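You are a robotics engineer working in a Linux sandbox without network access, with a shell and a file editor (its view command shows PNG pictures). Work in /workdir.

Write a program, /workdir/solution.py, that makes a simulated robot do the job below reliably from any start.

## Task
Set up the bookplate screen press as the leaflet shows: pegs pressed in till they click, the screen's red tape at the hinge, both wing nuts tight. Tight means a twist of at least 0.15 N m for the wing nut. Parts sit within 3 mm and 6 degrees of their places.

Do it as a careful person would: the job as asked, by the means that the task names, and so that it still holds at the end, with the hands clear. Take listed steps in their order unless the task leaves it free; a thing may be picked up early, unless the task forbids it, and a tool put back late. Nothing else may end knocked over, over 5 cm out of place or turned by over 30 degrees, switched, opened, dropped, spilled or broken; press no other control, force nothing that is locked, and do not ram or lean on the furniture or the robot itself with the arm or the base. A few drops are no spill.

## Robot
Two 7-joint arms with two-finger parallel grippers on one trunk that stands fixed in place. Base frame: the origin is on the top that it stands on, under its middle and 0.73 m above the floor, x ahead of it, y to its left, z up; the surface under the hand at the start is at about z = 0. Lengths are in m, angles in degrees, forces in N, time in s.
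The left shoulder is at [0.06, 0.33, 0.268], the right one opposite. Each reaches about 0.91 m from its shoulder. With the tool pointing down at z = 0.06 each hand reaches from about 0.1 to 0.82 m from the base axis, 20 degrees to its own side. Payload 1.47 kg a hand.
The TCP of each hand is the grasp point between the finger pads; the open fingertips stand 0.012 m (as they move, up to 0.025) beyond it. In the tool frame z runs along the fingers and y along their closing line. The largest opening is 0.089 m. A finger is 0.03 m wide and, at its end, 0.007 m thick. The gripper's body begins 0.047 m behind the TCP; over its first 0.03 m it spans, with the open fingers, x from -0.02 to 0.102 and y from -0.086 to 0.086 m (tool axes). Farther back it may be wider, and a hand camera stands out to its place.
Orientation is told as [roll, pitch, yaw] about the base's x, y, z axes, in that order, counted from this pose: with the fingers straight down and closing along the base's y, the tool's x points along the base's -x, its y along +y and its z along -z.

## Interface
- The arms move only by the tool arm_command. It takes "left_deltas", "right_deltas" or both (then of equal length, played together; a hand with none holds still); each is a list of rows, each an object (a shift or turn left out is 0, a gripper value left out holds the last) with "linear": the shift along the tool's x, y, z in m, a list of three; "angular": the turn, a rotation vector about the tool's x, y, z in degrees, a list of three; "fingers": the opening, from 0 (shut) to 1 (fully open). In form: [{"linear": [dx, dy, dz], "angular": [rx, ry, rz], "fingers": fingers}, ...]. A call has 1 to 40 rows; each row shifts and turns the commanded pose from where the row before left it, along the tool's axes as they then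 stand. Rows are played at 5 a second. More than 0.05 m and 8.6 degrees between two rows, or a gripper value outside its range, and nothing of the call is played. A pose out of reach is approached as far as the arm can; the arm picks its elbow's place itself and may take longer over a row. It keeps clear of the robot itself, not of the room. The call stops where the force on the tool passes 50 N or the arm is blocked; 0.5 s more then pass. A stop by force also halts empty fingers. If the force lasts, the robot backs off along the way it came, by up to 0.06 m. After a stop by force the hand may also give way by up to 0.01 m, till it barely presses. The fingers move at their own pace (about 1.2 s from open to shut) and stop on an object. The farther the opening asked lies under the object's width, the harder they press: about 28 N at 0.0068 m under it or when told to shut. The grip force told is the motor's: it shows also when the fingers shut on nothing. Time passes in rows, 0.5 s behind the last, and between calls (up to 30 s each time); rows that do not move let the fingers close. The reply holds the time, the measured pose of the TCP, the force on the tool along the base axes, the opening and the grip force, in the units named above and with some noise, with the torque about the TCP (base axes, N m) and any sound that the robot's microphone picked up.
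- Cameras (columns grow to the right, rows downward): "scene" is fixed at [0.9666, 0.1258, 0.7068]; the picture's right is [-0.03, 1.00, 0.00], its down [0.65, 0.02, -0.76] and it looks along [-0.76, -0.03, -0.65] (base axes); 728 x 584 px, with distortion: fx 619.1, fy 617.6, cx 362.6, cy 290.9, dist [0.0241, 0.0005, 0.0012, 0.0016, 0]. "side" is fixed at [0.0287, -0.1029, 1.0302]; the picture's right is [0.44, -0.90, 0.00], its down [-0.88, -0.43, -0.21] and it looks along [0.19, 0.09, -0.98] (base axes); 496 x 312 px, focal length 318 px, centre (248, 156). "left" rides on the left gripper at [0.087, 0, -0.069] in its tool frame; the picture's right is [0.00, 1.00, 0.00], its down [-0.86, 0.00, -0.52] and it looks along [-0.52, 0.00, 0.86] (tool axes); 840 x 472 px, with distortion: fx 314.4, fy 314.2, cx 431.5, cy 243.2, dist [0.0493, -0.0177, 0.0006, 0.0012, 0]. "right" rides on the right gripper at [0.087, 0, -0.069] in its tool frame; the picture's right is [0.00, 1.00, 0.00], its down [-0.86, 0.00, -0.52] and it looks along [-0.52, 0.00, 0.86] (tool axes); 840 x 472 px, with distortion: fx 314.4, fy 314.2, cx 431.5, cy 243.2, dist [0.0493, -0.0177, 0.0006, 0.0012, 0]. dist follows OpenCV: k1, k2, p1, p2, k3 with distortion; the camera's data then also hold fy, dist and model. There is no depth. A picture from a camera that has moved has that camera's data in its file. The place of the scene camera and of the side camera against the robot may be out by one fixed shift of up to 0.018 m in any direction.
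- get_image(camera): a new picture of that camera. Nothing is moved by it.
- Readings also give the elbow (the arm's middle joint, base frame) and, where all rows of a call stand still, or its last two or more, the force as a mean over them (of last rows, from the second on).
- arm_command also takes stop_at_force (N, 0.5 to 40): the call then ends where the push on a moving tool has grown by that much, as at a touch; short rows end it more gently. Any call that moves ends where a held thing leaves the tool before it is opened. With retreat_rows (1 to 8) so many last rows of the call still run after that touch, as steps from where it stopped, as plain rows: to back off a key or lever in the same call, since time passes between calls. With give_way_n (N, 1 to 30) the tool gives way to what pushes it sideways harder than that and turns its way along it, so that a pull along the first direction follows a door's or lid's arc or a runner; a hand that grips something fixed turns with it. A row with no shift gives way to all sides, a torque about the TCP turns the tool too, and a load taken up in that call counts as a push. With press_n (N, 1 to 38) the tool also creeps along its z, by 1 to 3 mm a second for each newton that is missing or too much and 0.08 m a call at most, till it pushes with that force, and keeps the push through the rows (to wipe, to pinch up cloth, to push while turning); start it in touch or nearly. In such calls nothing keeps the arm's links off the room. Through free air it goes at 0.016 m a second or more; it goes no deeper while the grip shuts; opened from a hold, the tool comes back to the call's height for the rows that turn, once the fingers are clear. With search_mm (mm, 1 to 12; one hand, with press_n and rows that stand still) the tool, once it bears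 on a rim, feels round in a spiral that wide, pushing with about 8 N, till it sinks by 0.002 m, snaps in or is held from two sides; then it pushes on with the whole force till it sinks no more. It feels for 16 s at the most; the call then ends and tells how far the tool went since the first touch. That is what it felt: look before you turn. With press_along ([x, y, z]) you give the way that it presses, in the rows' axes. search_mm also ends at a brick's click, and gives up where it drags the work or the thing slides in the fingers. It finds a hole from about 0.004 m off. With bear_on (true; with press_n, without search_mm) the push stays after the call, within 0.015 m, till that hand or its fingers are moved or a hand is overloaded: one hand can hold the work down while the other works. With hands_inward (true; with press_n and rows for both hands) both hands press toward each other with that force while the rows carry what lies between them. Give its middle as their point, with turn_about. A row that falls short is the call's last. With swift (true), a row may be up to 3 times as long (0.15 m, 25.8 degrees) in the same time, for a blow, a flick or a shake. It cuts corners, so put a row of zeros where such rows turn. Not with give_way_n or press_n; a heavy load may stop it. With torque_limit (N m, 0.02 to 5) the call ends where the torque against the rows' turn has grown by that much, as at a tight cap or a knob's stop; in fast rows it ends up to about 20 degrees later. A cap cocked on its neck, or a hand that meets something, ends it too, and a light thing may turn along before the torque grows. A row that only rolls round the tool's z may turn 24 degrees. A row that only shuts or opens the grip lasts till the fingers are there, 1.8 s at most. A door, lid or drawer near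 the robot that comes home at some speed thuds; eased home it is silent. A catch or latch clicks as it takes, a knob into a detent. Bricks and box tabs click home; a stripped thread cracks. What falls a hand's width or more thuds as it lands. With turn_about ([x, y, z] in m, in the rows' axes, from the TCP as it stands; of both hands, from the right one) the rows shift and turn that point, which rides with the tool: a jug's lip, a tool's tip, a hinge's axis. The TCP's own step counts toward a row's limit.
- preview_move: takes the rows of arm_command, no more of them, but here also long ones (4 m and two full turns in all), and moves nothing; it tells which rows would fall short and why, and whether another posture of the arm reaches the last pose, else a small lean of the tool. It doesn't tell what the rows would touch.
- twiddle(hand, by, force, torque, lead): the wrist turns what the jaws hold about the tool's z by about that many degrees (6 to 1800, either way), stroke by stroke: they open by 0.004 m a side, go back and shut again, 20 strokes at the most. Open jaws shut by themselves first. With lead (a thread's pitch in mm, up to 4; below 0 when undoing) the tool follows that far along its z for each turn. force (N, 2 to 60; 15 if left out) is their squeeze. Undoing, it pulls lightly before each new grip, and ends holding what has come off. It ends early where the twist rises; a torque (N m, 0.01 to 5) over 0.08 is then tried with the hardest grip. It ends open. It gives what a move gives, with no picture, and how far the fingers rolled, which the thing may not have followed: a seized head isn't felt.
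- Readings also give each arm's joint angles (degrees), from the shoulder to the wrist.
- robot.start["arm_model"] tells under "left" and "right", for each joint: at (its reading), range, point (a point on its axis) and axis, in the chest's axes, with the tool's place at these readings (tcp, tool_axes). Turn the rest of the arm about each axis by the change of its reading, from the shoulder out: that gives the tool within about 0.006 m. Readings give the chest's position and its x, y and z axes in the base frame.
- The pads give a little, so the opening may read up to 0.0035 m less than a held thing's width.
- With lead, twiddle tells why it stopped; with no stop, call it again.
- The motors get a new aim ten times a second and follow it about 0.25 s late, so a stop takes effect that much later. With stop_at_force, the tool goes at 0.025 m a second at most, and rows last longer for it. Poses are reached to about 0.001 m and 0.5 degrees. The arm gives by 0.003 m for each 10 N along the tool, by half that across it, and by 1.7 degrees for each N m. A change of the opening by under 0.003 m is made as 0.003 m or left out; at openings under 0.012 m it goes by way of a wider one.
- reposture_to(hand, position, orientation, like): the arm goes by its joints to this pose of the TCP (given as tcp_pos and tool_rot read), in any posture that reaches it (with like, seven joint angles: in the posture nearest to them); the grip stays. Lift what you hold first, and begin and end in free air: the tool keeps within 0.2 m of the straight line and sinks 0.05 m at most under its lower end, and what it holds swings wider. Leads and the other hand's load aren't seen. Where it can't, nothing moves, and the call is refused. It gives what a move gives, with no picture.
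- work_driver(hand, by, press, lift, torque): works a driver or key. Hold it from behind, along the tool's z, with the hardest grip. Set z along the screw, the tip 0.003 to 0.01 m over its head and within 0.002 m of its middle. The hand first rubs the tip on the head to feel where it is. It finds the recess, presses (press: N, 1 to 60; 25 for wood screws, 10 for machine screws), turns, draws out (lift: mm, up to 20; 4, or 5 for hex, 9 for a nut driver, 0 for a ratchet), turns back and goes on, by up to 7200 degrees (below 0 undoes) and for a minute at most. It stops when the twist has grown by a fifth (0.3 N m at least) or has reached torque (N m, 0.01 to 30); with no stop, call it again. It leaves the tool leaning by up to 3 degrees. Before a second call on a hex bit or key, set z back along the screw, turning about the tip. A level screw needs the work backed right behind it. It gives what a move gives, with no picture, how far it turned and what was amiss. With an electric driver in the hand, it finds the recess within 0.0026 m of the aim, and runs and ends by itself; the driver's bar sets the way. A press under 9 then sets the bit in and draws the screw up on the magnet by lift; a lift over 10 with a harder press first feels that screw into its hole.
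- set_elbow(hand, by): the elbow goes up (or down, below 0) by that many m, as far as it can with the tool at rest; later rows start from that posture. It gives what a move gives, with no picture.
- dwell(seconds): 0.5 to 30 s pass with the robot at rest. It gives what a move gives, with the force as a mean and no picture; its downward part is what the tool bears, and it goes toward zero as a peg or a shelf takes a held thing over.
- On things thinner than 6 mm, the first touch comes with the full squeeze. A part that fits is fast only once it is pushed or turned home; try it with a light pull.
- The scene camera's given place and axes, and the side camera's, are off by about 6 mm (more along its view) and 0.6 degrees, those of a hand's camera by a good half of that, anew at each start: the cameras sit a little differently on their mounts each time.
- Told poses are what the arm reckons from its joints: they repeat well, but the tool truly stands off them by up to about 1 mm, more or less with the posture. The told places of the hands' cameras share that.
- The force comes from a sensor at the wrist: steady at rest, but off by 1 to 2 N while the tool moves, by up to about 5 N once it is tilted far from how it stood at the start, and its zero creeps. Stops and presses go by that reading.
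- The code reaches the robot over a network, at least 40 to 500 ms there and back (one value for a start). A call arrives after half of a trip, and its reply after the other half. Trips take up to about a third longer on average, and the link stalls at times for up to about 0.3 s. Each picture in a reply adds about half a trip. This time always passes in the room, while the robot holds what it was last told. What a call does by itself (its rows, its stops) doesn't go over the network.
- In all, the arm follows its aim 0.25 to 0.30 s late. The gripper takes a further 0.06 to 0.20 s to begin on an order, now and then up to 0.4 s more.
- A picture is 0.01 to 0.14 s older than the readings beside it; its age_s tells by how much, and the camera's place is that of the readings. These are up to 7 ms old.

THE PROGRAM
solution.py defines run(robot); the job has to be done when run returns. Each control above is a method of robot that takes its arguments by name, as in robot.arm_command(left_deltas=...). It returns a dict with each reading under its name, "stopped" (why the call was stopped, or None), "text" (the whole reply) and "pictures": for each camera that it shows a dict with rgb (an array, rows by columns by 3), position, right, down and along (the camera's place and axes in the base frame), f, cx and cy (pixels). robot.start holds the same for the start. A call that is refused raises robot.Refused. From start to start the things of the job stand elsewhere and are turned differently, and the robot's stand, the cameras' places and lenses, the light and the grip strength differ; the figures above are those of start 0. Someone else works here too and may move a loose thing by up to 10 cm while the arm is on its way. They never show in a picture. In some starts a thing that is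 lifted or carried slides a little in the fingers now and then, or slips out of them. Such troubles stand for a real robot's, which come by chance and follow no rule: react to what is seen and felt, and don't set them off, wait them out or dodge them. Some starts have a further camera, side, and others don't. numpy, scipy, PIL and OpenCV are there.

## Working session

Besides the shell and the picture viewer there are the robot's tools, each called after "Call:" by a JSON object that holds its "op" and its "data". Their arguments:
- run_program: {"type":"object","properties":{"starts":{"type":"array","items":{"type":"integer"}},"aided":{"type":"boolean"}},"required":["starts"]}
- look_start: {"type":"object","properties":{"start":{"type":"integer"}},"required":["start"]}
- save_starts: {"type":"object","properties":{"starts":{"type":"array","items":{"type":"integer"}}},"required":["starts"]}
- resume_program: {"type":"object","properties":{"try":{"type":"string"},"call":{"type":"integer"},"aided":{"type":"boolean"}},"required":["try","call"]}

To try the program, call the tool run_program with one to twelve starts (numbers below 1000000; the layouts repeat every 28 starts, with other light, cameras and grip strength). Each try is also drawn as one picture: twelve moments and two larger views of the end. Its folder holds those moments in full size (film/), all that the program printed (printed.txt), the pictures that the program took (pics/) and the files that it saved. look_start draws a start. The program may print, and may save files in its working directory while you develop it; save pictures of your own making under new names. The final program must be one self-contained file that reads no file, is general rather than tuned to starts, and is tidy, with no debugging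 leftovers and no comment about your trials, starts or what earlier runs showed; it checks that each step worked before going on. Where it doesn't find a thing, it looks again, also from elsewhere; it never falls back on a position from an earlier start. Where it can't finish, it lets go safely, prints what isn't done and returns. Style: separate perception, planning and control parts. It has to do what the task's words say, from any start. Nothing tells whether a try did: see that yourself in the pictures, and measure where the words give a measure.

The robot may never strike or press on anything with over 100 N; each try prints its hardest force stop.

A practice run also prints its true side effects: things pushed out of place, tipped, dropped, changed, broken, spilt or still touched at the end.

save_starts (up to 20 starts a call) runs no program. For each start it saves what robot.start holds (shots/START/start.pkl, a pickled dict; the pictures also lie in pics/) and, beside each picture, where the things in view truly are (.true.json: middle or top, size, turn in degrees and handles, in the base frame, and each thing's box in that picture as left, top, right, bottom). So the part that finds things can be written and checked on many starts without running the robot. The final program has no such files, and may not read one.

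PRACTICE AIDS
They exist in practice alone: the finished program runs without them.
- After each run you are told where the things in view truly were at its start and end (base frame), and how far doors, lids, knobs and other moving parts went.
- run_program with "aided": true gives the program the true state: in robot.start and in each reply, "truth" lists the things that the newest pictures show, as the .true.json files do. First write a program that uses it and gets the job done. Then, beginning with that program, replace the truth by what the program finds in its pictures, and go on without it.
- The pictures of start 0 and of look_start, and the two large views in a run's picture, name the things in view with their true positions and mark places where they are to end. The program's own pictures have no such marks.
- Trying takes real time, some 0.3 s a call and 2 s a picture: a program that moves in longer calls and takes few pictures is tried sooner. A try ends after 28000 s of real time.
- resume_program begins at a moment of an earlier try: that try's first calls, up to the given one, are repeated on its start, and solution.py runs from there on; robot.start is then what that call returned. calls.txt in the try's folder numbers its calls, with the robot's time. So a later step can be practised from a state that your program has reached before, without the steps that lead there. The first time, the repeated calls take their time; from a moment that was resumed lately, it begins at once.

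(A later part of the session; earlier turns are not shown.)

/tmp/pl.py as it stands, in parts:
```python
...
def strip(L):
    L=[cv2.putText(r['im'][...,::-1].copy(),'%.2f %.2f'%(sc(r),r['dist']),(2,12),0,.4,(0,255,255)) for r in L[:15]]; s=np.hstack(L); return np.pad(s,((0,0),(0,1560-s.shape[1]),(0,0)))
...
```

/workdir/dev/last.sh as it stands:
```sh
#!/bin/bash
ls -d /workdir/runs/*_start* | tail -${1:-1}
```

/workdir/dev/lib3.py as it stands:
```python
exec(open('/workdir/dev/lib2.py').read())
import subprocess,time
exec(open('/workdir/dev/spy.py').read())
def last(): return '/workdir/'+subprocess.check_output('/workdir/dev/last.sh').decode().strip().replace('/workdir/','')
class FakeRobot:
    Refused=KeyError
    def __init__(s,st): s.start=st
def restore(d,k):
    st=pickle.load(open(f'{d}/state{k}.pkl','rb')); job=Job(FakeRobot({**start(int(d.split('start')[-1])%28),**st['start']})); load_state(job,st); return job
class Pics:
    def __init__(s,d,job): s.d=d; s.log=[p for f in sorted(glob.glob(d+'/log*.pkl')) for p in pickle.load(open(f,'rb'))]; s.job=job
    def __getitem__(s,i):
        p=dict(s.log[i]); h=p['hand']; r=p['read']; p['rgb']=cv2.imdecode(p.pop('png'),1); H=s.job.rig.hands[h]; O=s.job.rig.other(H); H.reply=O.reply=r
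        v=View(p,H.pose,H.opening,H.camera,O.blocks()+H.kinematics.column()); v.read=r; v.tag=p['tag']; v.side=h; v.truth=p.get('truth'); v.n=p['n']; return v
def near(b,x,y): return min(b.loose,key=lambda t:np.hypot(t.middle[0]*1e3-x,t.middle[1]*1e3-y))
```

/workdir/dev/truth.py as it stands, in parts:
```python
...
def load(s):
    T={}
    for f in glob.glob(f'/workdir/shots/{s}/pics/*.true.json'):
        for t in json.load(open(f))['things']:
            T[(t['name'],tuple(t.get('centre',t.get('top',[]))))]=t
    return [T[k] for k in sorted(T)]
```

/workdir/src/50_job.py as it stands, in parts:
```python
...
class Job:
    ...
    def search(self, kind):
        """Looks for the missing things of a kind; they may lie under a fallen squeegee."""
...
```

Call:
{"op": "run_program", "data": {"starts": [293,294,295,296,297,298,299,300,301,302,303,304], "aided": true}}

```text
start 293: the program ran to its end; ended at 1726 s after 990 calls; force stops 0; side effects: none; picture: runs/047_start293/film.png
truly, at the start (base frame, m): teal platen middle [0.09, 0.466, 0.006], turned 151.0 degrees; bookplate screen middle [0.346, 0.432, 0.01], turned -79.0 degrees; red clamp jaw middle [0.232, 0.57, 0.005], turned -11.0 degrees; white spacer middle [0.528, -0.147, 0.005], turned 118.0 degrees; red clamp jaw middle [0.295, 0.614, 0.005], turned -156.0 degrees; white spacer middle [0.411, -0.124, 0.005], turned -1.0 degrees; small squeegee middle [0.493, -0.135, 0.01], turned -54.0 degrees; yellow register peg middle [0.273, -0.019, 0.016], turned -98.0 degrees; yellow register peg middle [0.266, -0.062, 0.016], turned -98.0 degrees; yellow register peg middle [0.26, -0.106, 0.016], turned -98.0 degrees; black rest peg middle [0.114, 0.03, 0.008], turned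 8.0 degrees; black rest peg middle [0.072, -0.043, 0.008], turned 83.0 degrees; wing nut middle [0.41, 0.003, 0.007], turned 46.0 degrees; wing nut middle [0.421, -0.066, 0.007], turned -161.0 degrees; leaflet middle [0.569, 0.16, 0.133], turned -89.0 degrees; hinge bar middle [0.377, 0.18, 0.034], turned to -0.0 degrees (shut 0.0, open 70.0)
truly, at the end (base frame, m): teal platen middle [0.09, 0.466, 0.006], turned 151.0 degrees; bookplate screen middle [0.285, 0.18, 0.045], turned -90.0 degrees; red clamp jaw middle [0.369, 0.237, 0.049], turned -94.0 degrees; white spacer middle [0.375, 0.126, 0.067], turned -61.0 degrees; red clamp jaw middle [0.369, 0.126, 0.049], turned -91.0 degrees; white spacer middle [0.375, 0.236, 0.067], turned 60.0 degrees; small squeegee middle [0.49, -0.129, 0.008], turned 128.0 degrees; yellow register peg middle [0.273, -0.019, 0.016], turned -98.0 degrees; yellow register peg middle [0.266, -0.062, 0.016], turned -98.0 degrees; yellow register peg middle [0.26, -0.106, 0.016], turned -98.0 degrees; black rest peg middle [0.219, 0.248, 0.022], turned -94.0 degrees; black rest peg middle [0.22, 0.112, 0.023], turned -170.0 degrees; wing nut middle [0.375, 0.235, 0.082], turned -104.0 degrees; wing nut middle [0.421, -0.066, 0.007], turned -161.0 degrees; jaw rest middle [0.207, 0.4, 0.013], turned -90.0 degrees; screen press board middle [0.306, 0.17, 0.02], turned -90.0 degrees
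truly, parts that move: hinge bar turns from 0 (shut) to 70 (open) degrees: -0 at the start, -0 to 0.4 on the way, 0.4 at the end
The jaw slipped out of the fingers over its place.
jaw 1: the jaw is not in its place
The jaw slipped out of the fingers over its place.
jaw 2: the jaw is not in its place
real 2596s cpu 217s

start 294: the program ran to its end; ended at 1588 s after 996 calls; force stops 0; side effects: none; picture: runs/047_start294/film.png
truly, at the start (base frame, m): teal platen middle [0.359, 0.576, 0.006], turned -45.0 degrees; bookplate screen middle [0.395, 0.399, 0.01], turned -97.0 degrees; red clamp jaw middle [0.196, 0.495, 0.005], turned 85.0 degrees; white spacer middle [0.529, -0.162, 0.005], turned -17.0 degrees; red clamp jaw middle [0.156, 0.285, 0.005], turned 155.0 degrees; white spacer middle [0.411, -0.184, 0.005], turned -147.0 degrees; small squeegee middle [0.263, -0.191, 0.026], turned -81.0 degrees; yellow register peg middle [0.295, 0.013, 0.016], turned -92.0 degrees; yellow register peg middle [0.293, -0.031, 0.016], turned -92.0 degrees; yellow register peg middle [0.292, -0.075, 0.016], turned -92.0 degrees; black rest peg middle [0.159, 0.041, 0.008], turned 20.0 degrees; black rest peg middle [0.246, -0.051, 0.016], turned -92.0 degrees; wing nut middle [0.443, 0.017, 0.007], turned 3.0 degrees; wing nut middle [0.451, -0.093, 0.007], turned -161.0 degrees; hinge bar middle [0.427, 0.18, 0.034], turned to -0.0 degrees (shut 0.0, open 70.0); screen press board middle [0.356, 0.17, 0.02], turned -90.0 degrees
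truly, at the end (base frame, m): teal platen middle [0.359, 0.576, 0.006], turned -45.0 degrees; bookplate screen middle [0.335, 0.181, 0.045], turned -90.0 degrees; red clamp jaw middle [0.419, 0.235, 0.048], turned -90.0 degrees; white spacer middle [0.425, 0.126, 0.067], turned 86.0 degrees; red clamp jaw middle [0.419, 0.125, 0.049], turned -91.0 degrees; white spacer middle [0.425, 0.235, 0.067], turned -104.0 degrees; small squeegee middle [0.263, -0.191, 0.026], turned -81.0 degrees; yellow register peg middle [0.295, 0.013, 0.016], turned -92.0 degrees; yellow register peg middle [0.293, -0.031, 0.016], turned -92.0 degrees; yellow register peg middle [0.292, -0.075, 0.016], turned -92.0 degrees; black rest peg middle [0.27, 0.112, 0.022], turned 107.0 degrees; black rest peg middle [0.269, 0.248, 0.022], turned -76.0 degrees; wing nut middle [0.443, 0.017, 0.007], turned 3.0 degrees; wing nut middle [0.425, 0.235, 0.081], turned 55.0 degrees; jaw rest middle [0.257, 0.4, 0.013], turned -90.0 degrees
truly, parts that move: hinge bar turns from 0 (shut) to 70 (open) degrees: -0 at the start, -0 to 0.2 on the way, 0.1 at the end
The jaw slipped out of the fingers over its place.
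jaw 1: the jaw is not in its place
jaw 2: no hand can bring the jaw from where it lies to its place
The jaw slipped out of the fingers over its place.
jaw 2: the jaw is not in its place
real 2357s cpu 250s

start 295: the program ran to its end; ended at 1673 s after 1090 calls; force stops 0; side effects: none; picture: runs/047_start295/film.png
truly, at the start (base frame, m): teal platen middle [0.131, 0.221, 0.006], turned -6.0 degrees; bookplate screen middle [0.434, 0.25, 0.01], turned -10.0 degrees; red clamp jaw middle [0.227, 0.344, 0.005], turned 172.0 degrees; white spacer middle [0.408, -0.264, 0.005], turned -19.0 degrees; red clamp jaw middle [0.155, -0.065, 0.005], turned 163.0 degrees; white spacer middle [0.518, -0.321, 0.005], turned -52.0 degrees; small squeegee middle [0.488, -0.43, 0.026], turned -101.0 degrees; yellow register peg middle [0.314, -0.249, 0.016], turned -84.0 degrees; yellow register peg middle [0.319, -0.293, 0.016], turned -84.0 degrees; yellow register peg middle [0.324, -0.337, 0.016], turned -84.0 degrees; black rest peg middle [0.133, -0.14, 0.008], turned 100.0 degrees; black rest peg middle [0.177, -0.198, 0.008], turned -64.0 degrees; wing nut middle [0.483, -0.268, 0.007], turned -19.0 degrees; wing nut middle [0.48, -0.371, 0.007], turned 54.0 degrees; hinge bar middle [0.427, -0.07, 0.034], turned to -0.0 degrees (shut 0.0, open 70.0); leaflet middle [0.629, -0.07, 0.133], turned -90.0 degrees
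truly, at the end (base frame, m): teal platen middle [0.131, 0.221, 0.006], turned -6.0 degrees; bookplate screen middle [0.37, -0.112, 0.045], turned -112.0 degrees; red clamp jaw middle [0.426, -0.195, 0.049], turned -114.0 degrees; white spacer middle [0.432, -0.197, 0.067], turned -32.0 degrees; red clamp jaw middle [0.468, -0.093, 0.048], turned -113.0 degrees; white spacer middle [0.474, -0.096, 0.067], turned -120.0 degrees; small squeegee middle [0.488, -0.43, 0.026], turned -101.0 degrees; yellow register peg middle [0.455, 0.055, 0.012], turned 8.0 degrees; yellow register peg middle [0.205, -0.095, 0.012], turned -82.0 degrees; yellow register peg middle [0.321, -0.342, 0.016], turned -83.0 degrees; black rest peg middle [0.335, -0.024, 0.022], turned -125.0 degrees; black rest peg middle [0.283, -0.15, 0.023], turned 80.0 degrees; wing nut middle [0.474, -0.095, 0.081], turned 25.0 degrees; wing nut middle [0.48, -0.371, 0.007], turned 54.0 degrees; peg rack middle [0.311, -0.323, 0.011], turned -84.0 degrees; jaw rest middle [0.257, 0.15, 0.013], turned -90.0 degrees
truly, parts that move: hinge bar turns from 0 (shut) to 70 (open) degrees: -0 at the start, -0 to 0.2 on the way, 0.2 at the end
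The screen slipped out of the fingers over its place.
screen: the screen is not in its place
The jaw slipped out of the fingers over its place.
jaw 1: the jaw is not in its place
jaw 2: the right hand did not reach its goal
The jaw slipped out of the fingers over its place.
jaw 2: the jaw is not in its place
spacer 2: no hand can bring the spacer from where it lies to its place
real 2459s cpu 265s

start 296: the program ran to its end; ended at 1463 s after 917 calls; force stops 0; side effects: none; picture: runs/047_start296/film.png
truly, at the start (base frame, m): teal platen middle [0.271, 0.549, 0.006], turned -10.0 degrees; bookplate screen middle [0.505, 0.485, 0.01], turned 68.0 degrees; red clamp jaw middle [0.156, 0.219, 0.005], turned -170.0 degrees; white spacer middle [0.474, -0.131, 0.005], turned -150.0 degrees; red clamp jaw middle [0.178, 0.495, 0.005], turned -4.0 degrees; white spacer middle [0.5, 0.131, 0.005], turned -147.0 degrees; small squeegee middle [0.14, 0.105, 0.026], turned 128.0 degrees; yellow register peg middle [0.322, -0.065, 0.016], turned -104.0 degrees; yellow register peg middle [0.312, -0.108, 0.016], turned -104.0 degrees; yellow register peg middle [0.301, -0.15, 0.016], turned -104.0 degrees; black rest peg middle [0.176, -0.076, 0.008], turned 168.0 degrees; black rest peg middle [0.262, -0.118, 0.016], turned -104.0 degrees; wing nut middle [0.481, -0.054, 0.007], turned 34.0 degrees; wing nut middle [0.443, -0.176, 0.01], turned -75.0 degrees; hinge bar middle [0.427, 0.13, 0.034], turned to -0.0 degrees (shut 0.0, open 70.0); leaflet middle [0.629, 0.13, 0.133], turned -90.0 degrees
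truly, at the end (base frame, m): teal platen middle [0.271, 0.549, 0.006], turned -10.0 degrees; bookplate screen middle [0.335, 0.13, 0.044], turned -90.0 degrees; red clamp jaw middle [0.419, 0.185, 0.048], turned -91.0 degrees; white spacer middle [0.425, 0.185, 0.067], turned 40.0 degrees; red clamp jaw middle [0.419, 0.075, 0.049], turned -90.0 degrees; white spacer middle [0.425, 0.075, 0.067], turned 50.0 degrees; small squeegee middle [0.14, 0.105, 0.026], turned 128.0 degrees; yellow register peg middle [0.322, -0.065, 0.016], turned -104.0 degrees; yellow register peg middle [0.312, -0.108, 0.016], turned -104.0 degrees; yellow register peg middle [0.301, -0.15, 0.016], turned -104.0 degrees; wing nut middle [0.425, 0.185, 0.081], turned -34.0 degrees; wing nut middle [0.443, -0.176, 0.01], turned -75.0 degrees; jaw rest middle [0.257, 0.35, 0.013], turned -90.0 degrees
truly, parts that move: hinge bar turns from 0 (shut) to 70 (open) degrees: -0 at the start, -0 to 0.2 on the way, 0.2 at the end
The jaw slipped out of the fingers over its place.
jaw 1: the jaw is not in its place
The jaw slipped out of the fingers over its place.
jaw 2: the jaw is not in its place
jaw 2: the jaw slipped out of the fingers
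real 2321s cpu 247s

start 297: the program ran to its end; ended at 1376 s after 896 calls; force stops 0; side effects: none; picture: runs/047_start297/film.png
truly, at the start (base frame, m): teal platen middle [0.268, 0.568, 0.006], turned 83.0 degrees; bookplate screen middle [0.387, 0.366, 0.01], turned -95.0 degrees; red clamp jaw middle [0.164, 0.433, 0.005], turned -126.0 degrees; white spacer middle [0.332, -0.247, 0.005], turned 1.0 degrees; red clamp jaw middle [0.39, 0.567, 0.005], turned 167.0 degrees; white spacer middle [0.159, -0.146, 0.005], turned -126.0 degrees; small squeegee middle [0.129, 0.057, 0.026], turned 142.0 degrees; yellow register peg middle [0.297, -0.047, 0.016], turned -92.0 degrees; yellow register peg middle [0.296, -0.091, 0.016], turned -92.0 degrees; yellow register peg middle [0.407, -0.191, 0.007], turned -152.0 degrees; black rest peg middle [0.251, -0.068, 0.016], turned -92.0 degrees; black rest peg middle [0.249, -0.112, 0.016], turned -92.0 degrees; wing nut middle [0.483, -0.086, 0.01], turned -81.0 degrees; wing nut middle [0.519, -0.179, 0.007], turned -91.0 degrees; hinge bar middle [0.427, 0.13, 0.034], turned to -0.0 degrees (shut 0.0, open 70.0); leaflet middle [0.621, 0.168, 0.133], turned -92.0 degrees
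truly, at the end (base frame, m): teal platen middle [0.268, 0.568, 0.006], turned 83.0 degrees; bookplate screen middle [0.335, 0.13, 0.044], turned -90.0 degrees; red clamp jaw middle [0.419, 0.075, 0.049], turned -89.0 degrees; white spacer middle [0.424, 0.186, 0.067], turned -84.0 degrees; red clamp jaw middle [0.419, 0.186, 0.048], turned -91.0 degrees; white spacer middle [0.425, 0.076, 0.067], turned -79.0 degrees; small squeegee middle [0.129, 0.057, 0.026], turned 142.0 degrees; yellow register peg middle [0.298, -0.047, 0.016], turned -92.0 degrees; yellow register peg middle [0.296, -0.091, 0.016], turned -92.0 degrees; yellow register peg middle [0.407, -0.191, 0.007], turned -152.0 degrees; wing nut middle [0.424, 0.186, 0.081], turned 24.0 degrees; wing nut middle [0.519, -0.179, 0.007], turned -91.0 degrees; jaw rest middle [0.257, 0.35, 0.013], turned -90.0 degrees
truly, parts that move: hinge bar turns from 0 (shut) to 70 (open) degrees: -0 at the start, -0 to 0.2 on the way, 0.2 at the end
The jaw slipped out of the fingers over its place.
jaw 1: the jaw is not in its place
The jaw slipped out of the fingers over its place.
jaw 2: the jaw is not in its place
real 2156s cpu 257s

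start 298: the program ran to its end; ended at 1661 s after 1054 calls; force stops 0; side effects: none; picture: runs/047_start298/film.png
truly, at the start (base frame, m): teal platen middle [0.324, 0.461, 0.006], turned -10.0 degrees; bookplate screen middle [0.407, 0.263, 0.01], turned -87.0 degrees; red clamp jaw middle [0.193, 0.108, 0.005], turned 130.0 degrees; white spacer middle [0.495, -0.247, 0.005], turned -53.0 degrees; red clamp jaw middle [0.234, 0.377, 0.005], turned 138.0 degrees; white spacer middle [0.19, -0.007, 0.005], turned -32.0 degrees; small squeegee middle [0.279, -0.38, 0.026], turned -140.0 degrees; yellow register peg middle [0.323, -0.144, 0.016], turned -91.0 degrees; yellow register peg middle [0.322, -0.188, 0.016], turned -91.0 degrees; yellow register peg middle [0.321, -0.232, 0.016], turned -91.0 degrees; black rest peg middle [0.178, -0.183, 0.008], turned 128.0 degrees; black rest peg middle [0.07, -0.159, 0.008], turned 44.0 degrees; wing nut middle [0.473, -0.141, 0.007], turned -158.0 degrees; wing nut middle [0.43, -0.216, 0.007], turned -67.0 degrees; hinge bar middle [0.427, 0.03, 0.034], turned to -0.0 degrees (shut 0.0, open 70.0); screen press board middle [0.356, 0.02, 0.02], turned -90.0 degrees
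truly, at the end (base frame, m): teal platen middle [0.324, 0.461, 0.006], turned -10.0 degrees; bookplate screen middle [0.335, 0.03, 0.044], turned -90.0 degrees; red clamp jaw middle [0.419, 0.086, 0.048], turned -93.0 degrees; white spacer middle [0.425, 0.086, 0.067], turned 168.0 degrees; red clamp jaw middle [0.419, -0.024, 0.048], turned -91.0 degrees; white spacer middle [0.426, -0.024, 0.067], turned 55.0 degrees; small squeegee middle [0.279, -0.38, 0.026], turned -140.0 degrees; yellow register peg middle [0.323, -0.144, 0.016], turned -91.0 degrees; yellow register peg middle [0.322, -0.188, 0.016], turned -91.0 degrees; yellow register peg middle [0.321, -0.232, 0.016], turned -91.0 degrees; black rest peg middle [0.27, -0.038, 0.022], turned -174.0 degrees; wing nut middle [0.473, -0.141, 0.007], turned -158.0 degrees; wing nut middle [0.425, 0.085, 0.081], turned -1.0 degrees; jaw rest middle [0.257, 0.25, 0.013], turned -90.0 degrees; peg rack middle [0.313, -0.212, 0.011], turned -91.0 degrees
truly, parts that move: hinge bar turns from 0 (shut) to 70 (open) degrees: -0 at the start, -0 to 0.2 on the way, 0.2 at the end
black peg 1: the black peg slipped out of the fingers
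black peg 2: the black peg slipped out of the fingers
The jaw slipped out of the fingers over its place.
jaw 1: the jaw is not in its place
jaw 2: the fingers did not close on the jaw
jaw 2: the fingers did not close on the jaw
jaw 2: the right hand did not reach its goal
clearing the right hand: the right hand did not reach its goal
jaw 2: the right hand did not reach its goal
The jaw slipped out of the fingers over its place.
jaw 2: the jaw is not in its place
spacer 2: no hand can bring the spacer from where it lies to its place
real 2465s cpu 292s

start 299: the program ran to its end; ended at 1674 s after 1101 calls; force stops 0; side effects: none; picture: runs/047_start299/film.png
truly, at the start (base frame, m): teal platen middle [0.149, 0.449, 0.006], turned -92.0 degrees; bookplate screen middle [0.402, 0.403, 0.01], turned -90.0 degrees; red clamp jaw middle [0.193, 0.266, 0.005], turned 125.0 degrees; white spacer middle [0.164, -0.242, 0.005], turned -40.0 degrees; red clamp jaw middle [0.357, 0.585, 0.005], turned -166.0 degrees; white spacer middle [0.493, 0.018, 0.005], turned -42.0 degrees; small squeegee middle [0.173, 0.071, 0.026], turned -78.0 degrees; yellow register peg middle [0.362, -0.006, 0.016], turned -86.0 degrees; yellow register peg middle [0.365, -0.05, 0.016], turned -86.0 degrees; yellow register peg middle [0.368, -0.094, 0.016], turned -86.0 degrees; black rest peg middle [0.098, 0.0, 0.008], turned -109.0 degrees; black rest peg middle [0.241, -0.001, 0.008], turned 31.0 degrees; wing nut middle [0.45, -0.005, 0.007], turned 174.0 degrees; wing nut middle [0.465, -0.138, 0.007], turned -106.0 degrees; hinge bar middle [0.427, 0.18, 0.034], turned to -0.0 degrees (shut 0.0, open 70.0); peg rack middle [0.358, -0.075, 0.011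], turned -86.0 degrees
truly, at the end (base frame, m): teal platen middle [0.149, 0.449, 0.006], turned -92.0 degrees; bookplate screen middle [0.335, 0.181, 0.045], turned -90.0 degrees; red clamp jaw middle [0.419, 0.236, 0.048], turned -93.0 degrees; white spacer middle [0.425, 0.125, 0.067], turned -164.0 degrees; red clamp jaw middle [0.419, 0.126, 0.049], turned -92.0 degrees; white spacer middle [0.425, 0.235, 0.067], turned 51.0 degrees; small squeegee middle [0.173, 0.071, 0.026], turned -78.0 degrees; yellow register peg middle [0.362, -0.006, 0.016], turned -86.0 degrees; yellow register peg middle [0.365, -0.05, 0.016], turned -86.0 degrees; yellow register peg middle [0.368, -0.094, 0.016], turned -86.0 degrees; black rest peg middle [0.27, 0.112, 0.023], turned 93.0 degrees; wing nut middle [0.45, -0.005, 0.007], turned 174.0 degrees; wing nut middle [0.425, 0.235, 0.081], turned -9.0 degrees; jaw rest middle [0.257, 0.4, 0.013], turned -90.0 degrees
truly, parts that move: hinge bar turns from 0 (shut) to 70 (open) degrees: -0 at the start, -0 to 0.3 on the way, 0.3 at the end
The jaw slipped out of the fingers over its place.
jaw 1: the jaw is not in its place
jaw 2: the right hand was stopped in row 3 (right hand): the held thing left the tool; the commanded pose is now the measured one
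The jaw slipped out of the fingers over its place.
jaw 2: the jaw is not in its place
real 2526s cpu 328s

start 300: the program ran to its end; ended at 1515 s after 813 calls; force stops 0; side effects: none; picture: runs/047_start300/film.png
truly, at the start (base frame, m): teal platen middle [0.189, 0.564, 0.006], turned 148.0 degrees; bookplate screen middle [0.403, 0.384, 0.01], turned -83.0 degrees; red clamp jaw middle [0.256, 0.379, 0.02], turned -54.0 degrees; white spacer middle [0.352, -0.246, 0.005], turned 140.0 degrees; red clamp jaw middle [0.498, 0.103, 0.005], turned -12.0 degrees; white spacer middle [0.533, -0.261, 0.005], turned 107.0 degrees; small squeegee middle [0.374, -0.111, 0.026], turned -124.0 degrees; yellow register peg middle [0.253, -0.061, 0.016], turned -90.0 degrees; yellow register peg middle [0.253, -0.105, 0.016], turned -90.0 degrees; yellow register peg middle [0.276, -0.266, 0.007], turned -145.0 degrees; black rest peg middle [0.207, -0.083, 0.016], turned -90.0 degrees; black rest peg middle [0.207, -0.127, 0.016], turned -90.0 degrees; wing nut middle [0.466, -0.085, 0.007], turned -49.0 degrees; wing nut middle [0.478, -0.212, 0.007], turned -110.0 degrees; hinge bar middle [0.427, 0.13, 0.034], turned to -0.0 degrees (shut 0.0, open 70.0); screen press board middle [0.356, 0.12, 0.02], turned -90.0 degrees
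truly, at the end (base frame, m): teal platen middle [0.189, 0.564, 0.006], turned 148.0 degrees; bookplate screen middle [0.335, 0.13, 0.045], turned -90.0 degrees; red clamp jaw middle [0.419, 0.076, 0.049], turned -90.0 degrees; white spacer middle [0.425, 0.185, 0.067], turned -180.0 degrees; red clamp jaw middle [0.419, 0.185, 0.048], turned -90.0 degrees; white spacer middle [0.425, 0.076, 0.067], turned 105.0 degrees; small squeegee middle [0.374, -0.111, 0.026], turned -124.0 degrees; yellow register peg middle [0.253, -0.061, 0.016], turned -90.0 degrees; yellow register peg middle [0.253, -0.105, 0.016], turned -90.0 degrees; yellow register peg middle [0.276, -0.266, 0.007], turned -145.0 degrees; black rest peg middle [0.27, 0.198, 0.023], turned -79.0 degrees; black rest peg middle [0.27, 0.062, 0.022], turned -12.0 degrees; wing nut middle [0.466, -0.085, 0.007], turned -49.0 degrees; wing nut middle [0.425, 0.185, 0.081], turned 32.0 degrees; jaw rest middle [0.243, 0.377, 0.013], turned -84.0 degrees
truly, parts that move: hinge bar turns from 0 (shut) to 70 (open) degrees: -0 at the start, -0 to 0.2 on the way, 0.2 at the end
The jaw slipped out of the fingers over its place.
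jaw 1: the jaw is not in its place
jaw 2: the fingers did not close on the jaw
jaw 2: the left hand was stopped in row 3 (left hand): the held thing left the tool; the commanded pose is now the measured one
The jaw slipped out of the fingers over its place.
jaw 2: the jaw is not in its place
real 2381s cpu 268s

start 301: the program ran to its end; ended at 1366 s after 858 calls; force stops 0; side effects: none; picture: runs/047_start301/film.png
truly, at the start (base frame, m): teal platen middle [0.325, 0.264, 0.006], turned -165.0 degrees; bookplate screen middle [0.404, 0.065, 0.01], turned 95.0 degrees; red clamp jaw middle [0.102, -0.064, 0.005], turned 10.0 degrees; white spacer middle [0.193, -0.305, 0.005], turned 14.0 degrees; red clamp jaw middle [0.188, -0.064, 0.005], turned -97.0 degrees; white spacer middle [0.431, -0.605, 0.005], turned 75.0 degrees; small squeegee middle [0.369, -0.427, 0.026], turned 174.0 degrees; yellow register peg middle [0.44, -0.329, 0.007], turned -64.0 degrees; yellow register peg middle [0.296, -0.417, 0.016], turned -90.0 degrees; yellow register peg middle [0.296, -0.461, 0.016], turned -90.0 degrees; black rest peg middle [0.25, -0.395, 0.016], turned -90.0 degrees; black rest peg middle [0.25, -0.439, 0.016], turned -90.0 degrees; wing nut middle [0.453, -0.379, 0.007], turned -45.0 degrees; wing nut middle [0.551, -0.406, 0.007], turned -41.0 degrees; leaflet middle [0.612, -0.141, 0.133], turned -89.0 degrees; hinge bar middle [0.427, -0.17, 0.034], turned to -0.0 degrees (shut 0.0, open 70.0)
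truly, at the end (base frame, m): teal platen middle [0.325, 0.264, 0.006], turned -165.0 degrees; bookplate screen middle [0.328, -0.193, 0.044], turned -91.0 degrees; red clamp jaw middle [0.413, -0.14, 0.048], turned -93.0 degrees; white spacer middle [0.416, -0.25, 0.067], turned 89.0 degrees; red clamp jaw middle [0.411, -0.25, 0.048], turned -91.0 degrees; white spacer middle [0.419, -0.14, 0.067], turned 131.0 degrees; small squeegee middle [0.369, -0.427, 0.026], turned 174.0 degrees; yellow register peg middle [0.375, -0.375, 0.007], turned 39.0 degrees; yellow register peg middle [0.296, -0.417, 0.016], turned -90.0 degrees; yellow register peg middle [0.296, -0.461, 0.016], turned -90.0 degrees; wing nut middle [0.418, -0.14, 0.081], turned -12.0 degrees; wing nut middle [0.551, -0.406, 0.007], turned -41.0 degrees; peg rack middle [0.288, -0.441, 0.011], turned -90.0 degrees; screen press board middle [0.348, -0.204, 0.02], turned -91.0 degrees
truly, parts that move: hinge bar turns from 0 (shut) to 70 (open) degrees: -0 at the start, -0 to 0.2 on the way, 0.2 at the end
The screen slipped out of the fingers over its place.
screen: the screen is not in its place
The jaw slipped out of the fingers over its place.
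jaw 1: the jaw is not in its place
The jaw slipped out of the fingers over its place.
jaw 2: the jaw is not in its place
real 2240s cpu 258s

start 302: the program ran to its end; ended at 1371 s after 870 calls; force stops 0; side effects: none; picture: runs/047_start302/film.png
truly, at the start (base frame, m): teal platen middle [0.237, 0.501, 0.006], turned 27.0 degrees; bookplate screen middle [0.415, 0.336, 0.01], turned -3.0 degrees; red clamp jaw middle [0.186, 0.185, 0.005], turned 88.0 degrees; white spacer middle [0.201, 0.1, 0.005], turned 99.0 degrees; red clamp jaw middle [0.138, 0.238, 0.005], turned -18.0 degrees; white spacer middle [0.131, -0.031, 0.005], turned 165.0 degrees; small squeegee middle [0.49, -0.174, 0.026], turned 84.0 degrees; yellow register peg middle [0.305, -0.059, 0.016], turned -90.0 degrees; yellow register peg middle [0.305, -0.103, 0.016], turned -90.0 degrees; yellow register peg middle [0.305, -0.147, 0.016], turned -90.0 degrees; black rest peg middle [0.196, 0.021, 0.008], turned -91.0 degrees; black rest peg middle [0.092, -0.095, 0.008], turned -82.0 degrees; wing nut middle [0.41, -0.102, 0.007], turned -75.0 degrees; wing nut middle [0.516, -0.073, 0.007], turned 29.0 degrees; peg rack middle [0.297, -0.127, 0.011], turned -90.0 degrees; leaflet middle [0.622, 0.182, 0.133], turned -90.0 degrees
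truly, at the end (base frame, m): teal platen middle [0.237, 0.501, 0.006], turned 27.0 degrees; bookplate screen middle [0.335, 0.13, 0.044], turned -90.0 degrees; red clamp jaw middle [0.419, 0.075, 0.048], turned -90.0 degrees; white spacer middle [0.425, 0.185, 0.067], turned 76.0 degrees; red clamp jaw middle [0.419, 0.185, 0.048], turned -91.0 degrees; white spacer middle [0.426, 0.075, 0.067], turned 166.0 degrees; small squeegee middle [0.49, -0.174, 0.026], turned 84.0 degrees; yellow register peg middle [0.305, -0.059, 0.016], turned -90.0 degrees; yellow register peg middle [0.305, -0.103, 0.016], turned -90.0 degrees; yellow register peg middle [0.305, -0.147, 0.016], turned -90.0 degrees; black rest peg middle [0.27, 0.198, 0.022], turned 134.0 degrees; black rest peg middle [0.27, 0.062, 0.022], turned 118.0 degrees; wing nut middle [0.425, 0.185, 0.081], turned 41.0 degrees; wing nut middle [0.516, -0.073, 0.007], turned 29.0 degrees; jaw rest middle [0.257, 0.35, 0.013], turned -90.0 degrees
truly, parts that move: hinge bar turns from 0 (shut) to 70 (open) degrees: -0 at the start, -0 to 0.1 on the way, 0.1 at the end
The jaw slipped out of the fingers over its place.
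jaw 1: the jaw is not in its place
The jaw slipped out of the fingers over its place.
jaw 2: the jaw is not in its place
spacer 1: the fingers did not close on the spacer
real 2157s cpu 245s

start 303: the program ran to its end; ended at 1616 s after 1067 calls; force stops 0; side effects: none; picture: runs/047_start303/film.png
truly, at the start (base frame, m): teal platen middle [0.426, 0.314, 0.006], turned 32.0 degrees; bookplate screen middle [0.402, 0.153, 0.01], turned -99.0 degrees; red clamp jaw middle [0.17, -0.009, 0.005], turned -174.0 degrees; white spacer middle [0.17, -0.208, 0.005], turned -133.0 degrees; red clamp jaw middle [0.094, 0.112, 0.005], turned -174.0 degrees; white spacer middle [0.186, -0.306, 0.005], turned -11.0 degrees; small squeegee middle [0.432, -0.221, 0.026], turned -89.0 degrees; yellow register peg middle [0.317, -0.288, 0.016], turned -88.0 degrees; yellow register peg middle [0.319, -0.332, 0.016], turned -88.0 degrees; yellow register peg middle [0.32, -0.376, 0.016], turned -88.0 degrees; black rest peg middle [0.272, -0.311, 0.016], turned -88.0 degrees; black rest peg middle [0.132, -0.403, 0.008], turned -35.0 degrees; wing nut middle [0.43, -0.265, 0.007], turned -64.0 degrees; wing nut middle [0.498, -0.36, 0.01], turned -63.0 degrees; hinge bar middle [0.427, -0.07, 0.034], turned to -0.0 degrees (shut 0.0, open 70.0); leaflet middle [0.631, -0.062, 0.133], turned -89.0 degrees
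truly, at the end (base frame, m): teal platen middle [0.426, 0.314, 0.006], turned 32.0 degrees; bookplate screen middle [0.335, -0.069, 0.045], turned -90.0 degrees; red clamp jaw middle [0.419, -0.125, 0.049], turned -90.0 degrees; white spacer middle [0.426, -0.015, 0.067], turned 135.0 degrees; red clamp jaw middle [0.42, -0.014, 0.048], turned -93.0 degrees; white spacer middle [0.426, -0.124, 0.067], turned -72.0 degrees; small squeegee middle [0.432, -0.221, 0.026], turned -89.0 degrees; yellow register peg middle [0.317, -0.288, 0.016], turned -88.0 degrees; yellow register peg middle [0.319, -0.332, 0.016], turned -88.0 degrees; yellow register peg middle [0.32, -0.376, 0.016], turned -88.0 degrees; black rest peg middle [0.27, -0.002, 0.023], turned -88.0 degrees; wing nut middle [0.43, -0.265, 0.007], turned -64.0 degrees; wing nut middle [0.425, -0.015, 0.081], turned 33.0 degrees; peg rack middle [0.312, -0.356, 0.011], turned -88.0 degrees; jaw rest middle [0.257, 0.15, 0.013], turned -90.0 degrees
truly, parts that move: hinge bar turns from 0 (shut) to 70 (open) degrees: -0 at the start, -0 to 0.3 on the way, 0.3 at the end
The jaw slipped out of the fingers over its place.
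jaw 1: the jaw is not in its place
The jaw slipped out of the fingers over its place.
jaw 2: the jaw is not in its place
spacer 2: the spacer slipped out of the fingers
spacer 2: the spacer does not keep still in the fingers
real 2539s cpu 295s

start 304: the program ran to its end; ended at 1437 s after 860 calls; force stops 0; side effects: none; picture: runs/047_start304/film.png
truly, at the start (base frame, m): teal platen middle [0.177, 0.251, 0.006], turned -80.0 degrees; bookplate screen middle [0.493, 0.139, 0.01], turned 70.0 degrees; red clamp jaw middle [0.164, 0.027, 0.005], turned 41.0 degrees; white spacer middle [0.172, -0.145, 0.005], turned 33.0 degrees; red clamp jaw middle [0.167, 0.143, 0.005], turned -178.0 degrees; white spacer middle [0.173, -0.265, 0.005], turned 97.0 degrees; small squeegee middle [0.4, -0.411, 0.026], turned -177.0 degrees; yellow register peg middle [0.322, -0.346, 0.016], turned -91.0 degrees; yellow register peg middle [0.321, -0.39, 0.016], turned -91.0 degrees; yellow register peg middle [0.32, -0.434, 0.016], turned -91.0 degrees; black rest peg middle [0.215, -0.371, 0.008], turned -94.0 degrees; black rest peg middle [0.275, -0.411, 0.016], turned -91.0 degrees; wing nut middle [0.485, -0.334, 0.007], turned -16.0 degrees; wing nut middle [0.476, -0.459, 0.01], turned -67.0 degrees; peg rack middle [0.313, -0.414, 0.011], turned -91.0 degrees; leaflet middle [0.616, -0.206, 0.133], turned -89.0 degrees
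truly, at the end (base frame, m): teal platen middle [0.177, 0.251, 0.006], turned -80.0 degrees; bookplate screen middle [0.335, -0.17, 0.044], turned -90.0 degrees; red clamp jaw middle [0.419, -0.225, 0.048], turned -91.0 degrees; white spacer middle [0.425, -0.115, 0.067], turned -10.0 degrees; red clamp jaw middle [0.419, -0.114, 0.048], turned -93.0 degrees; white spacer middle [0.426, -0.225, 0.067], turned -155.0 degrees; small squeegee middle [0.4, -0.411, 0.026], turned -177.0 degrees; yellow register peg middle [0.322, -0.346, 0.016], turned -91.0 degrees; yellow register peg middle [0.321, -0.39, 0.016], turned -91.0 degrees; yellow register peg middle [0.32, -0.434, 0.016], turned -91.0 degrees; black rest peg middle [0.27, -0.238, 0.022], turned 176.0 degrees; black rest peg middle [0.27, -0.102, 0.022], turned -92.0 degrees; wing nut middle [0.485, -0.334, 0.007], turned -16.0 degrees; wing nut middle [0.425, -0.115, 0.081], turned -42.0 degrees; peg rack middle [0.313, -0.414, 0.011], turned -91.0 degrees; screen press board middle [0.356, -0.18, 0.02], turned -90.0 degrees
truly, parts that move: hinge bar turns from 0 (shut) to 70 (open) degrees: -0 at the start, -0 to 0.2 on the way, 0.2 at the end
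The jaw slipped out of the fingers over its place.
jaw 1: the jaw is not in its place
The jaw slipped out of the fingers over its place.
jaw 2: the jaw is not in its place
real 2266s cpu 238s
```

```bash
cd /workdir; export OMP_NUM_THREADS=1; cat > dev/moved.py <<'E'
exec(open('/workdir/dev/lib3.py').read())
for d in sys.argv[2:]:
    log=[p for f in sorted(glob.glob('/workdir/runs/'+d+'/log*.pkl')) for p in pickle.load(open(f,'rb'))]; prev={}
    for i,p in enumerate(log):
        for t in p['truth'] or []:
            if any(k in t['name'] for k in sys.argv[1].split(',')):
                o=np.r_[np.array(t['centre'])*1e3,t.get('turn',0),t.get('tilt',0)]
                if all(np.abs(o-q).max()>2.5 for q in prev.setdefault(t['name'],[])): print(d[-3:],i,'call',p['n'],p['tag'],t['name'],o.round()); prev[t['name']].append(o)
E
python3 dev/moved.py screen 047_start295 047_start301; cat dev/ctx.sh; M=1 W=170 dev/ctx.sh 047_start301 "slipped out of the fingers over" 22 12
```

```text
295 0 call 10 finding the press and its parts bookplate screen [434. 250.  10.   0.   0.]
295 1 call 16 finding the press and its parts screen press board [356. -80.  20.   0.   0.]
295 34 call 272 screen bookplate screen [401. -31.  48.   0.  20.]
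295 34 call 272 screen screen press board [ 385. -129.   20.    0.    0.]
295 39 call 298 screen bookplate screen [ 368. -111.   64.    0.    0.]
295 40 call 320 screen bookplate screen [ 370. -111.   45.    0.    0.]
295 95 call 981 wing nut 1 bookplate screen [ 365. -111.   45.    0.    0.]
301 0 call 8 finding the press and its parts bookplate screen [404.  65.  10.   0.   0.]
301 1 call 14 finding the press and its parts screen press board [ 356. -180.   20.    0.    0.]
301 24 call 182 screen bookplate screen [ 337. -170.   49.    0.    4.]
301 24 call 182 screen screen press board [ 348. -204.   20.    0.    0.]
301 28 call 203 screen bookplate screen [ 326. -193.   63.    0.    0.]
301 29 call 225 screen bookplate screen [ 328. -194.   44.    0.    0.]
301 38 call 294 jaw 1 bookplate screen [ 323. -193.   44.    0.    0.]
301 80 call 747 wing nut 1 bookplate screen [ 320. -193.   44.    0.    0.]
#!/bin/bash
# ctx.sh RUN PATTERN [before] [after] : trace lines round a pattern
grep -B${3:-6} -A${4:-2} -m${M:-99} "$2" /workdir/runs/$1/trace.txt | sed -e "s/  */ /g; s/M\[[^]]*\]//; s/ {}//g; s/like\[[^]]*\]//; s/\[ /[/g; s/ \]/]/g; s/, / /g; s/arm_c //; s/ cpu0\.[0-9]//; s/{'stop_at_force': 8.0}/saf/; s/  */ /g" | cut -c1-${W:-260}
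# route 3 [15. 15.] [30. 1. 0. 145. -0. 35. 35.]
161 237.0 repos l 0 p[373.1 396.2 210.9] r[-0.2 -0.6 142.9] F[-0.2 -0.1 -0.4] w88.7/0.1 q[-10 -28 -2 147 -2 62 -48]
162 239.6 repos l 0 p[396.4 139.2 129.7] r[-0.5 -0.2 -174.7] F[-0.1 0.1 -0.1] w88.7/0.0 q[28 -7 2 142 0 45 35]
163 240.7 repos l 0 p[396.3 139.7 74.7] r[-0.5 -0.3 -174.7] F[0.1 -0.1 -0.2] w88.7/0.1 q[28 0 2 145 0 35 35]
164 242.4 l 1 p[396.2 139.7 74.7] r[-0.5 -0.2 -174.7] F[0.0 0.1 -0.2] w34.3/0.0 q[28 0 2 145 0 35 35]
165 243.6 dwell l 0 p[396.2 139.7 74.7] r[-0.5 -0.2 -174.8] F[0.1 0.1 -0.3] w34.3/0.1 q[28 0 2 145 0 35 35]
166 PIC l #23
# remeasure screen True [-0.5 0.2 0.3][0.4 0. -0.] sc1.31>1.31 TRUE d[0.1 -0.4 0.2] y95.0 t0 cpu1.4
# discover missing:
167 246.3 l 1 p[397.2 140.2 74.7] r[0.0 -0.1 -174.7] F[0.0 0.1 -0.2] w34.3/0.0 q[27 0 2 145 0 34 35]
168 248.7 l 8 saf p[396.9 139.5 37.3] r[0.0 -0.1 -174.8] F[-0.1 0.0 -0.3] w34.3/0.1 q[27 6 2 146 0 27 35]
169 249.8 l 2 saf p[396.9 139.5 29.6] r[0.0 -0.1 -174.8] F[0.0 0.1 -0.2] w34.3/0.1 q[27 8 2 146 0 26 35]
170 251.3 l 1 p[396.8 139.5 29.5] r[0.0 -0.1 -174.8] F[0.3 0.0 -0.4] w20.1/28.2 q[27 8 2 146 -1 26 35]
171 252.2 l 1 p[397.4 140. 34.5] r[-0.2 -0.1 -174.7] F[0.1 0.1 -1.7] w20.1/27.5 q[27 7 2 146 -1 27 35]
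172 253.4 l 2 p[397.2 140.5 45.9] r[-0.2 -0.1 -174.7] F[0.1 0.1 -1.6] w20.1/27.3 q[27 5 2 146 -1 29 35]
173 254.7 l 3 p[397.1 140.2 75.2] r[0.1 -0.1 -174.8] F[-0.1 0.0 -1.7] w20.1/28.2 q[27 0 2 145 0 34 34]
# route 4 [15. 10.3] [64. 41. 0. 82. -0. 57. -116.]
174 256.0 repos l 0 p[396.9 140. 130.4] r[0.1 0.0 -174.7] F[0.0 -0.2 -1.6] w24.0/17.4 q[27 -8 3 143 1 45 34]
175 258.4 repos l 0 p[418.2 -54.7 148.9] r[0.5 0.8 92.6] F[0.1 0.1 -2.0] w21.9/28.1 q[44 15 3 111 0 53 -41]
176 260.8 repos l 0 p[334.7 -244.7 130.3] r[-0.5 0.2 -0.1] F[0.1 0.2 -1.5] w21.6/27.6 q[65 38 -1 80 1 62 -116]
177 261.9 repos l 0 p[334.8 -245.3 84.6] r[0.5 -0.4 0.0] F[0.1 -0.2 1.1] w20.1/28.3 q[65 42 -1 82 0 57 -115]
178 262.8 l 1 p[334.4 -244.8 83.7] r[0.2 -0.1 -0.1] F[-0.2 0.4 1.5] w0.0/20.4 q[65 41 -1 82 0 57 -116] {'stopped': 'e held thing left the tool; the commanded pose is now 
# PRINT The screen slipped out of the fingers over its place.
179 264.6 l 5 saf p[334.7 -244.8 108.9] r[0.1 0.0 -0.1] F[-0.1 0.2 -0.2] w0.0/20.9 q[65 39 0 81 0 60 -116]
180 266.3 l 1 p[334.2 -244.9 108.5] r[0.2 -0.2 0.0] F[0.0 0.1 -0.5] w44.0/0.0 q[65 39 0 81 0 60 -116]
181 267.5 dwell l 0 p[334.3 -244.9 108.4] r[0.2 -0.2 0.0] F[0.0 0.2 -0.5] w44.0/0.1 q[65 39 0 81 0 60 -116]
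182 PIC l #24
# measure_board [-7.7 -25.2 0.3][0. 0. -1.2] [449.4 -196.3 0.3] h-1.3 s0.0 e0.67 cpu4.1
# inspect screen False [0. 0. 0.][0. 0. 0.] TRUE d[-10.2 -23.4 -5.] y-92.0 t4 cpu4.2
# route 2 [15. 15.] [63. 29. 0. 75. -2. 81. -26.]
183 275.6 repos l 0 p[334.9 -198.2 239.7] r[0.1 -4.8 90.0] F[0.0 -0.2 -0.2] w44.0/0.0 q[62 29 1 75 -3 80 -26]
184 276.8 dwell l 0 p[334.9 -198.3 239.8] r[0.1 -4.7 90.0] F[0.0 0.0 -0.4] w44.0/0.1 q[62 29 1 75 -3 80 -26]
185 PIC l #25
# measure_board [-0.5 -0.1 -0.2][-0. 0. 0.1] [448.9 -196.3 -0.2] h-1.3 s0.0 e0.63
# inspect screen False [0. 0. 0.][0. 0. 0.] TRUE d[-10.6 -23.6 -5.] y-92.0 t4
```

```bash
cd /workdir; export OMP_NUM_THREADS=1; M=1 W=140 dev/ctx.sh 047_start295 "slipped out of the fingers over" 14 0; cat > /tmp/w.py <<'E'
import re,glob
n=0
for f in sorted(glob.glob('/workdir/runs/0[234]*/trace.txt')):
    L=open(f).read().split('\n'); on=False; W=[]
    for l in L:
        if l.startswith('# remeasure screen True') or re.match(r'\s*# remeasure screen True',l): on=True; W=[]; continue
        m=re.search(r'w\s*([\d.]+)/\s*([\d.]+)',l)
        if on and m:
            w,g=float(m[1]),float(m[2])
            if g>8: W.append((w,'repos' in l))
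            elif W:
                on=False; n+=1
                if max(abs(a-W[0][0]) for a,_ in W)>0.8:
                    o=[]
                    for a,r in W:
                        if not o or abs(a-o[-1][0])>0.25: o.append((a,r))
                    print(f[14:26],' '.join(f"{a}{'r'*r}" for a,r in o))
print(n)
E
python3 /tmp/w.py
```

```text
258 PIC r #33
# remeasure screen True [0.2 0.8 -0.][-0. 0.1 0.2] sc1.23>1.33 TRUE d[-0.3 0.7 0.] y-10.0 t0 cpu1.1
# discover missing:
259 375.7 r 1 p[360.2 263.1 74.7] r[-0.1 -0.1 -99.5] F[0.4 -0.2 0.0] w33.9/0.0 q[62 48 2 72 -2 60 -16]
260 377.9 r 8 saf p[359.9 262.8 37.1] r[-0.1 -0.1 -99.5] F[0.0 -0.6 0.1] w33.9/0.1 q[62 51 2 72 -2 56 -16]
261 379.0 r 2 saf p[359.6 262.9 29.4] r[-0.1 -0.1 -99.5] F[0.1 -0.7 -0.2] w33.9/0.0 q[62 52 2 73 -2 56 -16]
262 380.5 r 1 p[359.6 262.8 29.4] r[0.0 -0.1 -99.5] F[-0.2 -1.3 0.7] w20.0/28.1 q[62 52 2 73 -2 56 -16]
263 381.4 r 1 p[359.6 262.6 34.1] r[-0.3 -0.2 -99.5] F[-0.2 -0.6 -1.6] w20.0/27.6 q[62 52 2 73 -2 56 -16]
264 382.5 r 2 p[359.6 263.2 45.2] r[-0.2 -0.1 -99.5] F[-0.1 -0.4 -1.3] w20.0/27.9 q[62 51 2 72 -2 57 -16]
265 383.8 r 3 p[359.6 263.1 74.4] r[-0.3 -0.2 -99.5] F[0.2 -0.6 -1.4] w20.0/28.1 q[62 48 3 72 -2 60 -16]
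# route 4 [15. 10.3] [51. 7. -0. 136. -0. 38. 51.]
266 385.0 repos r 0 p[358.6 263. 130.1] r[-0.2 -0.1 -99.5] F[-0.2 -0.4 -1.3] w22.3/26.6 q[61 45 3 68 -2 67 -16]
267 386.7 repos r 0 p[366.1 145.6 145.6] r[0.4 -0.1 -139.2] F[0.8 -0.4 -1.5] w22.3/28.0 q[57 23 0 101 0 57 17]
268 388.3 repos r 0 p[344.4 31.6 135.5] r[0.0 0.2 -172.1] F[0.3 -0.5 -0.2] w0.0/22.6 q[52 5 0 127 0 48 44] {'stopped': 'e held thing left th
# PRINT The screen slipped out of the fingers over its place.
039_start245 19.9 0.0r
044_start267 20.0 0.0
044_start267 20.0 0.0
047_start295 20.0 22.3r 0.0r
047_start301 20.1 24.0r 21.9r 21.6r 20.1r 0.0
141
```

```bash
cd /workdir; cat > /tmp/w.py <<'E'
import re,glob,collections
n=collections.Counter()
for f in sorted(glob.glob('/workdir/runs/0[234]*/trace.txt')):
    L=open(f).read().split('\n'); on=False; W=[]
    for j,l in enumerate(L):
        if (m:=re.match(r'\s*# remeasure (.*) True',l)) and not (on and W): on=True; W=[]; K=m[1]; continue
        m=re.search(r' ([lr]) +\d+ .*w\s*([\d.]+)/\s*([\d.]+)',l)
        if on and m:
            w,g=float(m[2]),float(m[3])
            if W and m[1]!=side: continue
            if g>8: W.append((w,'repos' in l)); side=m[1]
            elif W:
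                on=False; n[K]+=1
                if any(abs(a-W[0][0])>1.3 and a>1 and r for a,r in W):
                    o=[]
                    for a,r in W:
                        if not o or abs(a-o[-1][0])>0.5: o.append((a,r))
                    print(f[14:26],K,' '.join(f"{a}{'r'*r}" for a,r in o),[x.strip()[8:60] for x in L[j-len(W)-8:j+25] if 'PRINT' in x][:2])
print(n)
E
python3 /tmp/w.py | cut -c1-200
```

```text
034_start169 jaw 31.2 26.0 24.9 []
035_start197 jaw 28.7 25.9 24.8 []
035_start210 jaw 61.2 59.6 []
038_start225 jaw 31.7 26.0 24.7 []
040_start236 yellow peg 14.1 13.4 14.4 15.4r 14.1r ['yellow peg 2: the left hand did not reach its goal']
042_start238 jaw 61.2 59.8 []
042_start253 jaw 29.5 26.0 24.8 []
044_start266 jaw 61.7 59.2 []
046_start283 jaw 59.2 56.0r []
047_start294 jaw 61.2 59.2 []
047_start295 screen 20.0 22.3r 0.0r ['The screen slipped out of the fingers over its place', 'screen: the screen is not in its place']
047_start301 screen 20.1 24.0r 21.9r 20.1r 0.0 ['The screen slipped out of the fingers over its place', 'screen: the screen is not in its place']
047_start303 jaw 30.8 28.7 []
Counter({'jaw': 623, 'spacer': 466, 'yellow peg': 374, 'black peg': 328, 'wing nut': 279, 'screen': 138, 'platen': 122, 'squeegee': 115})
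```

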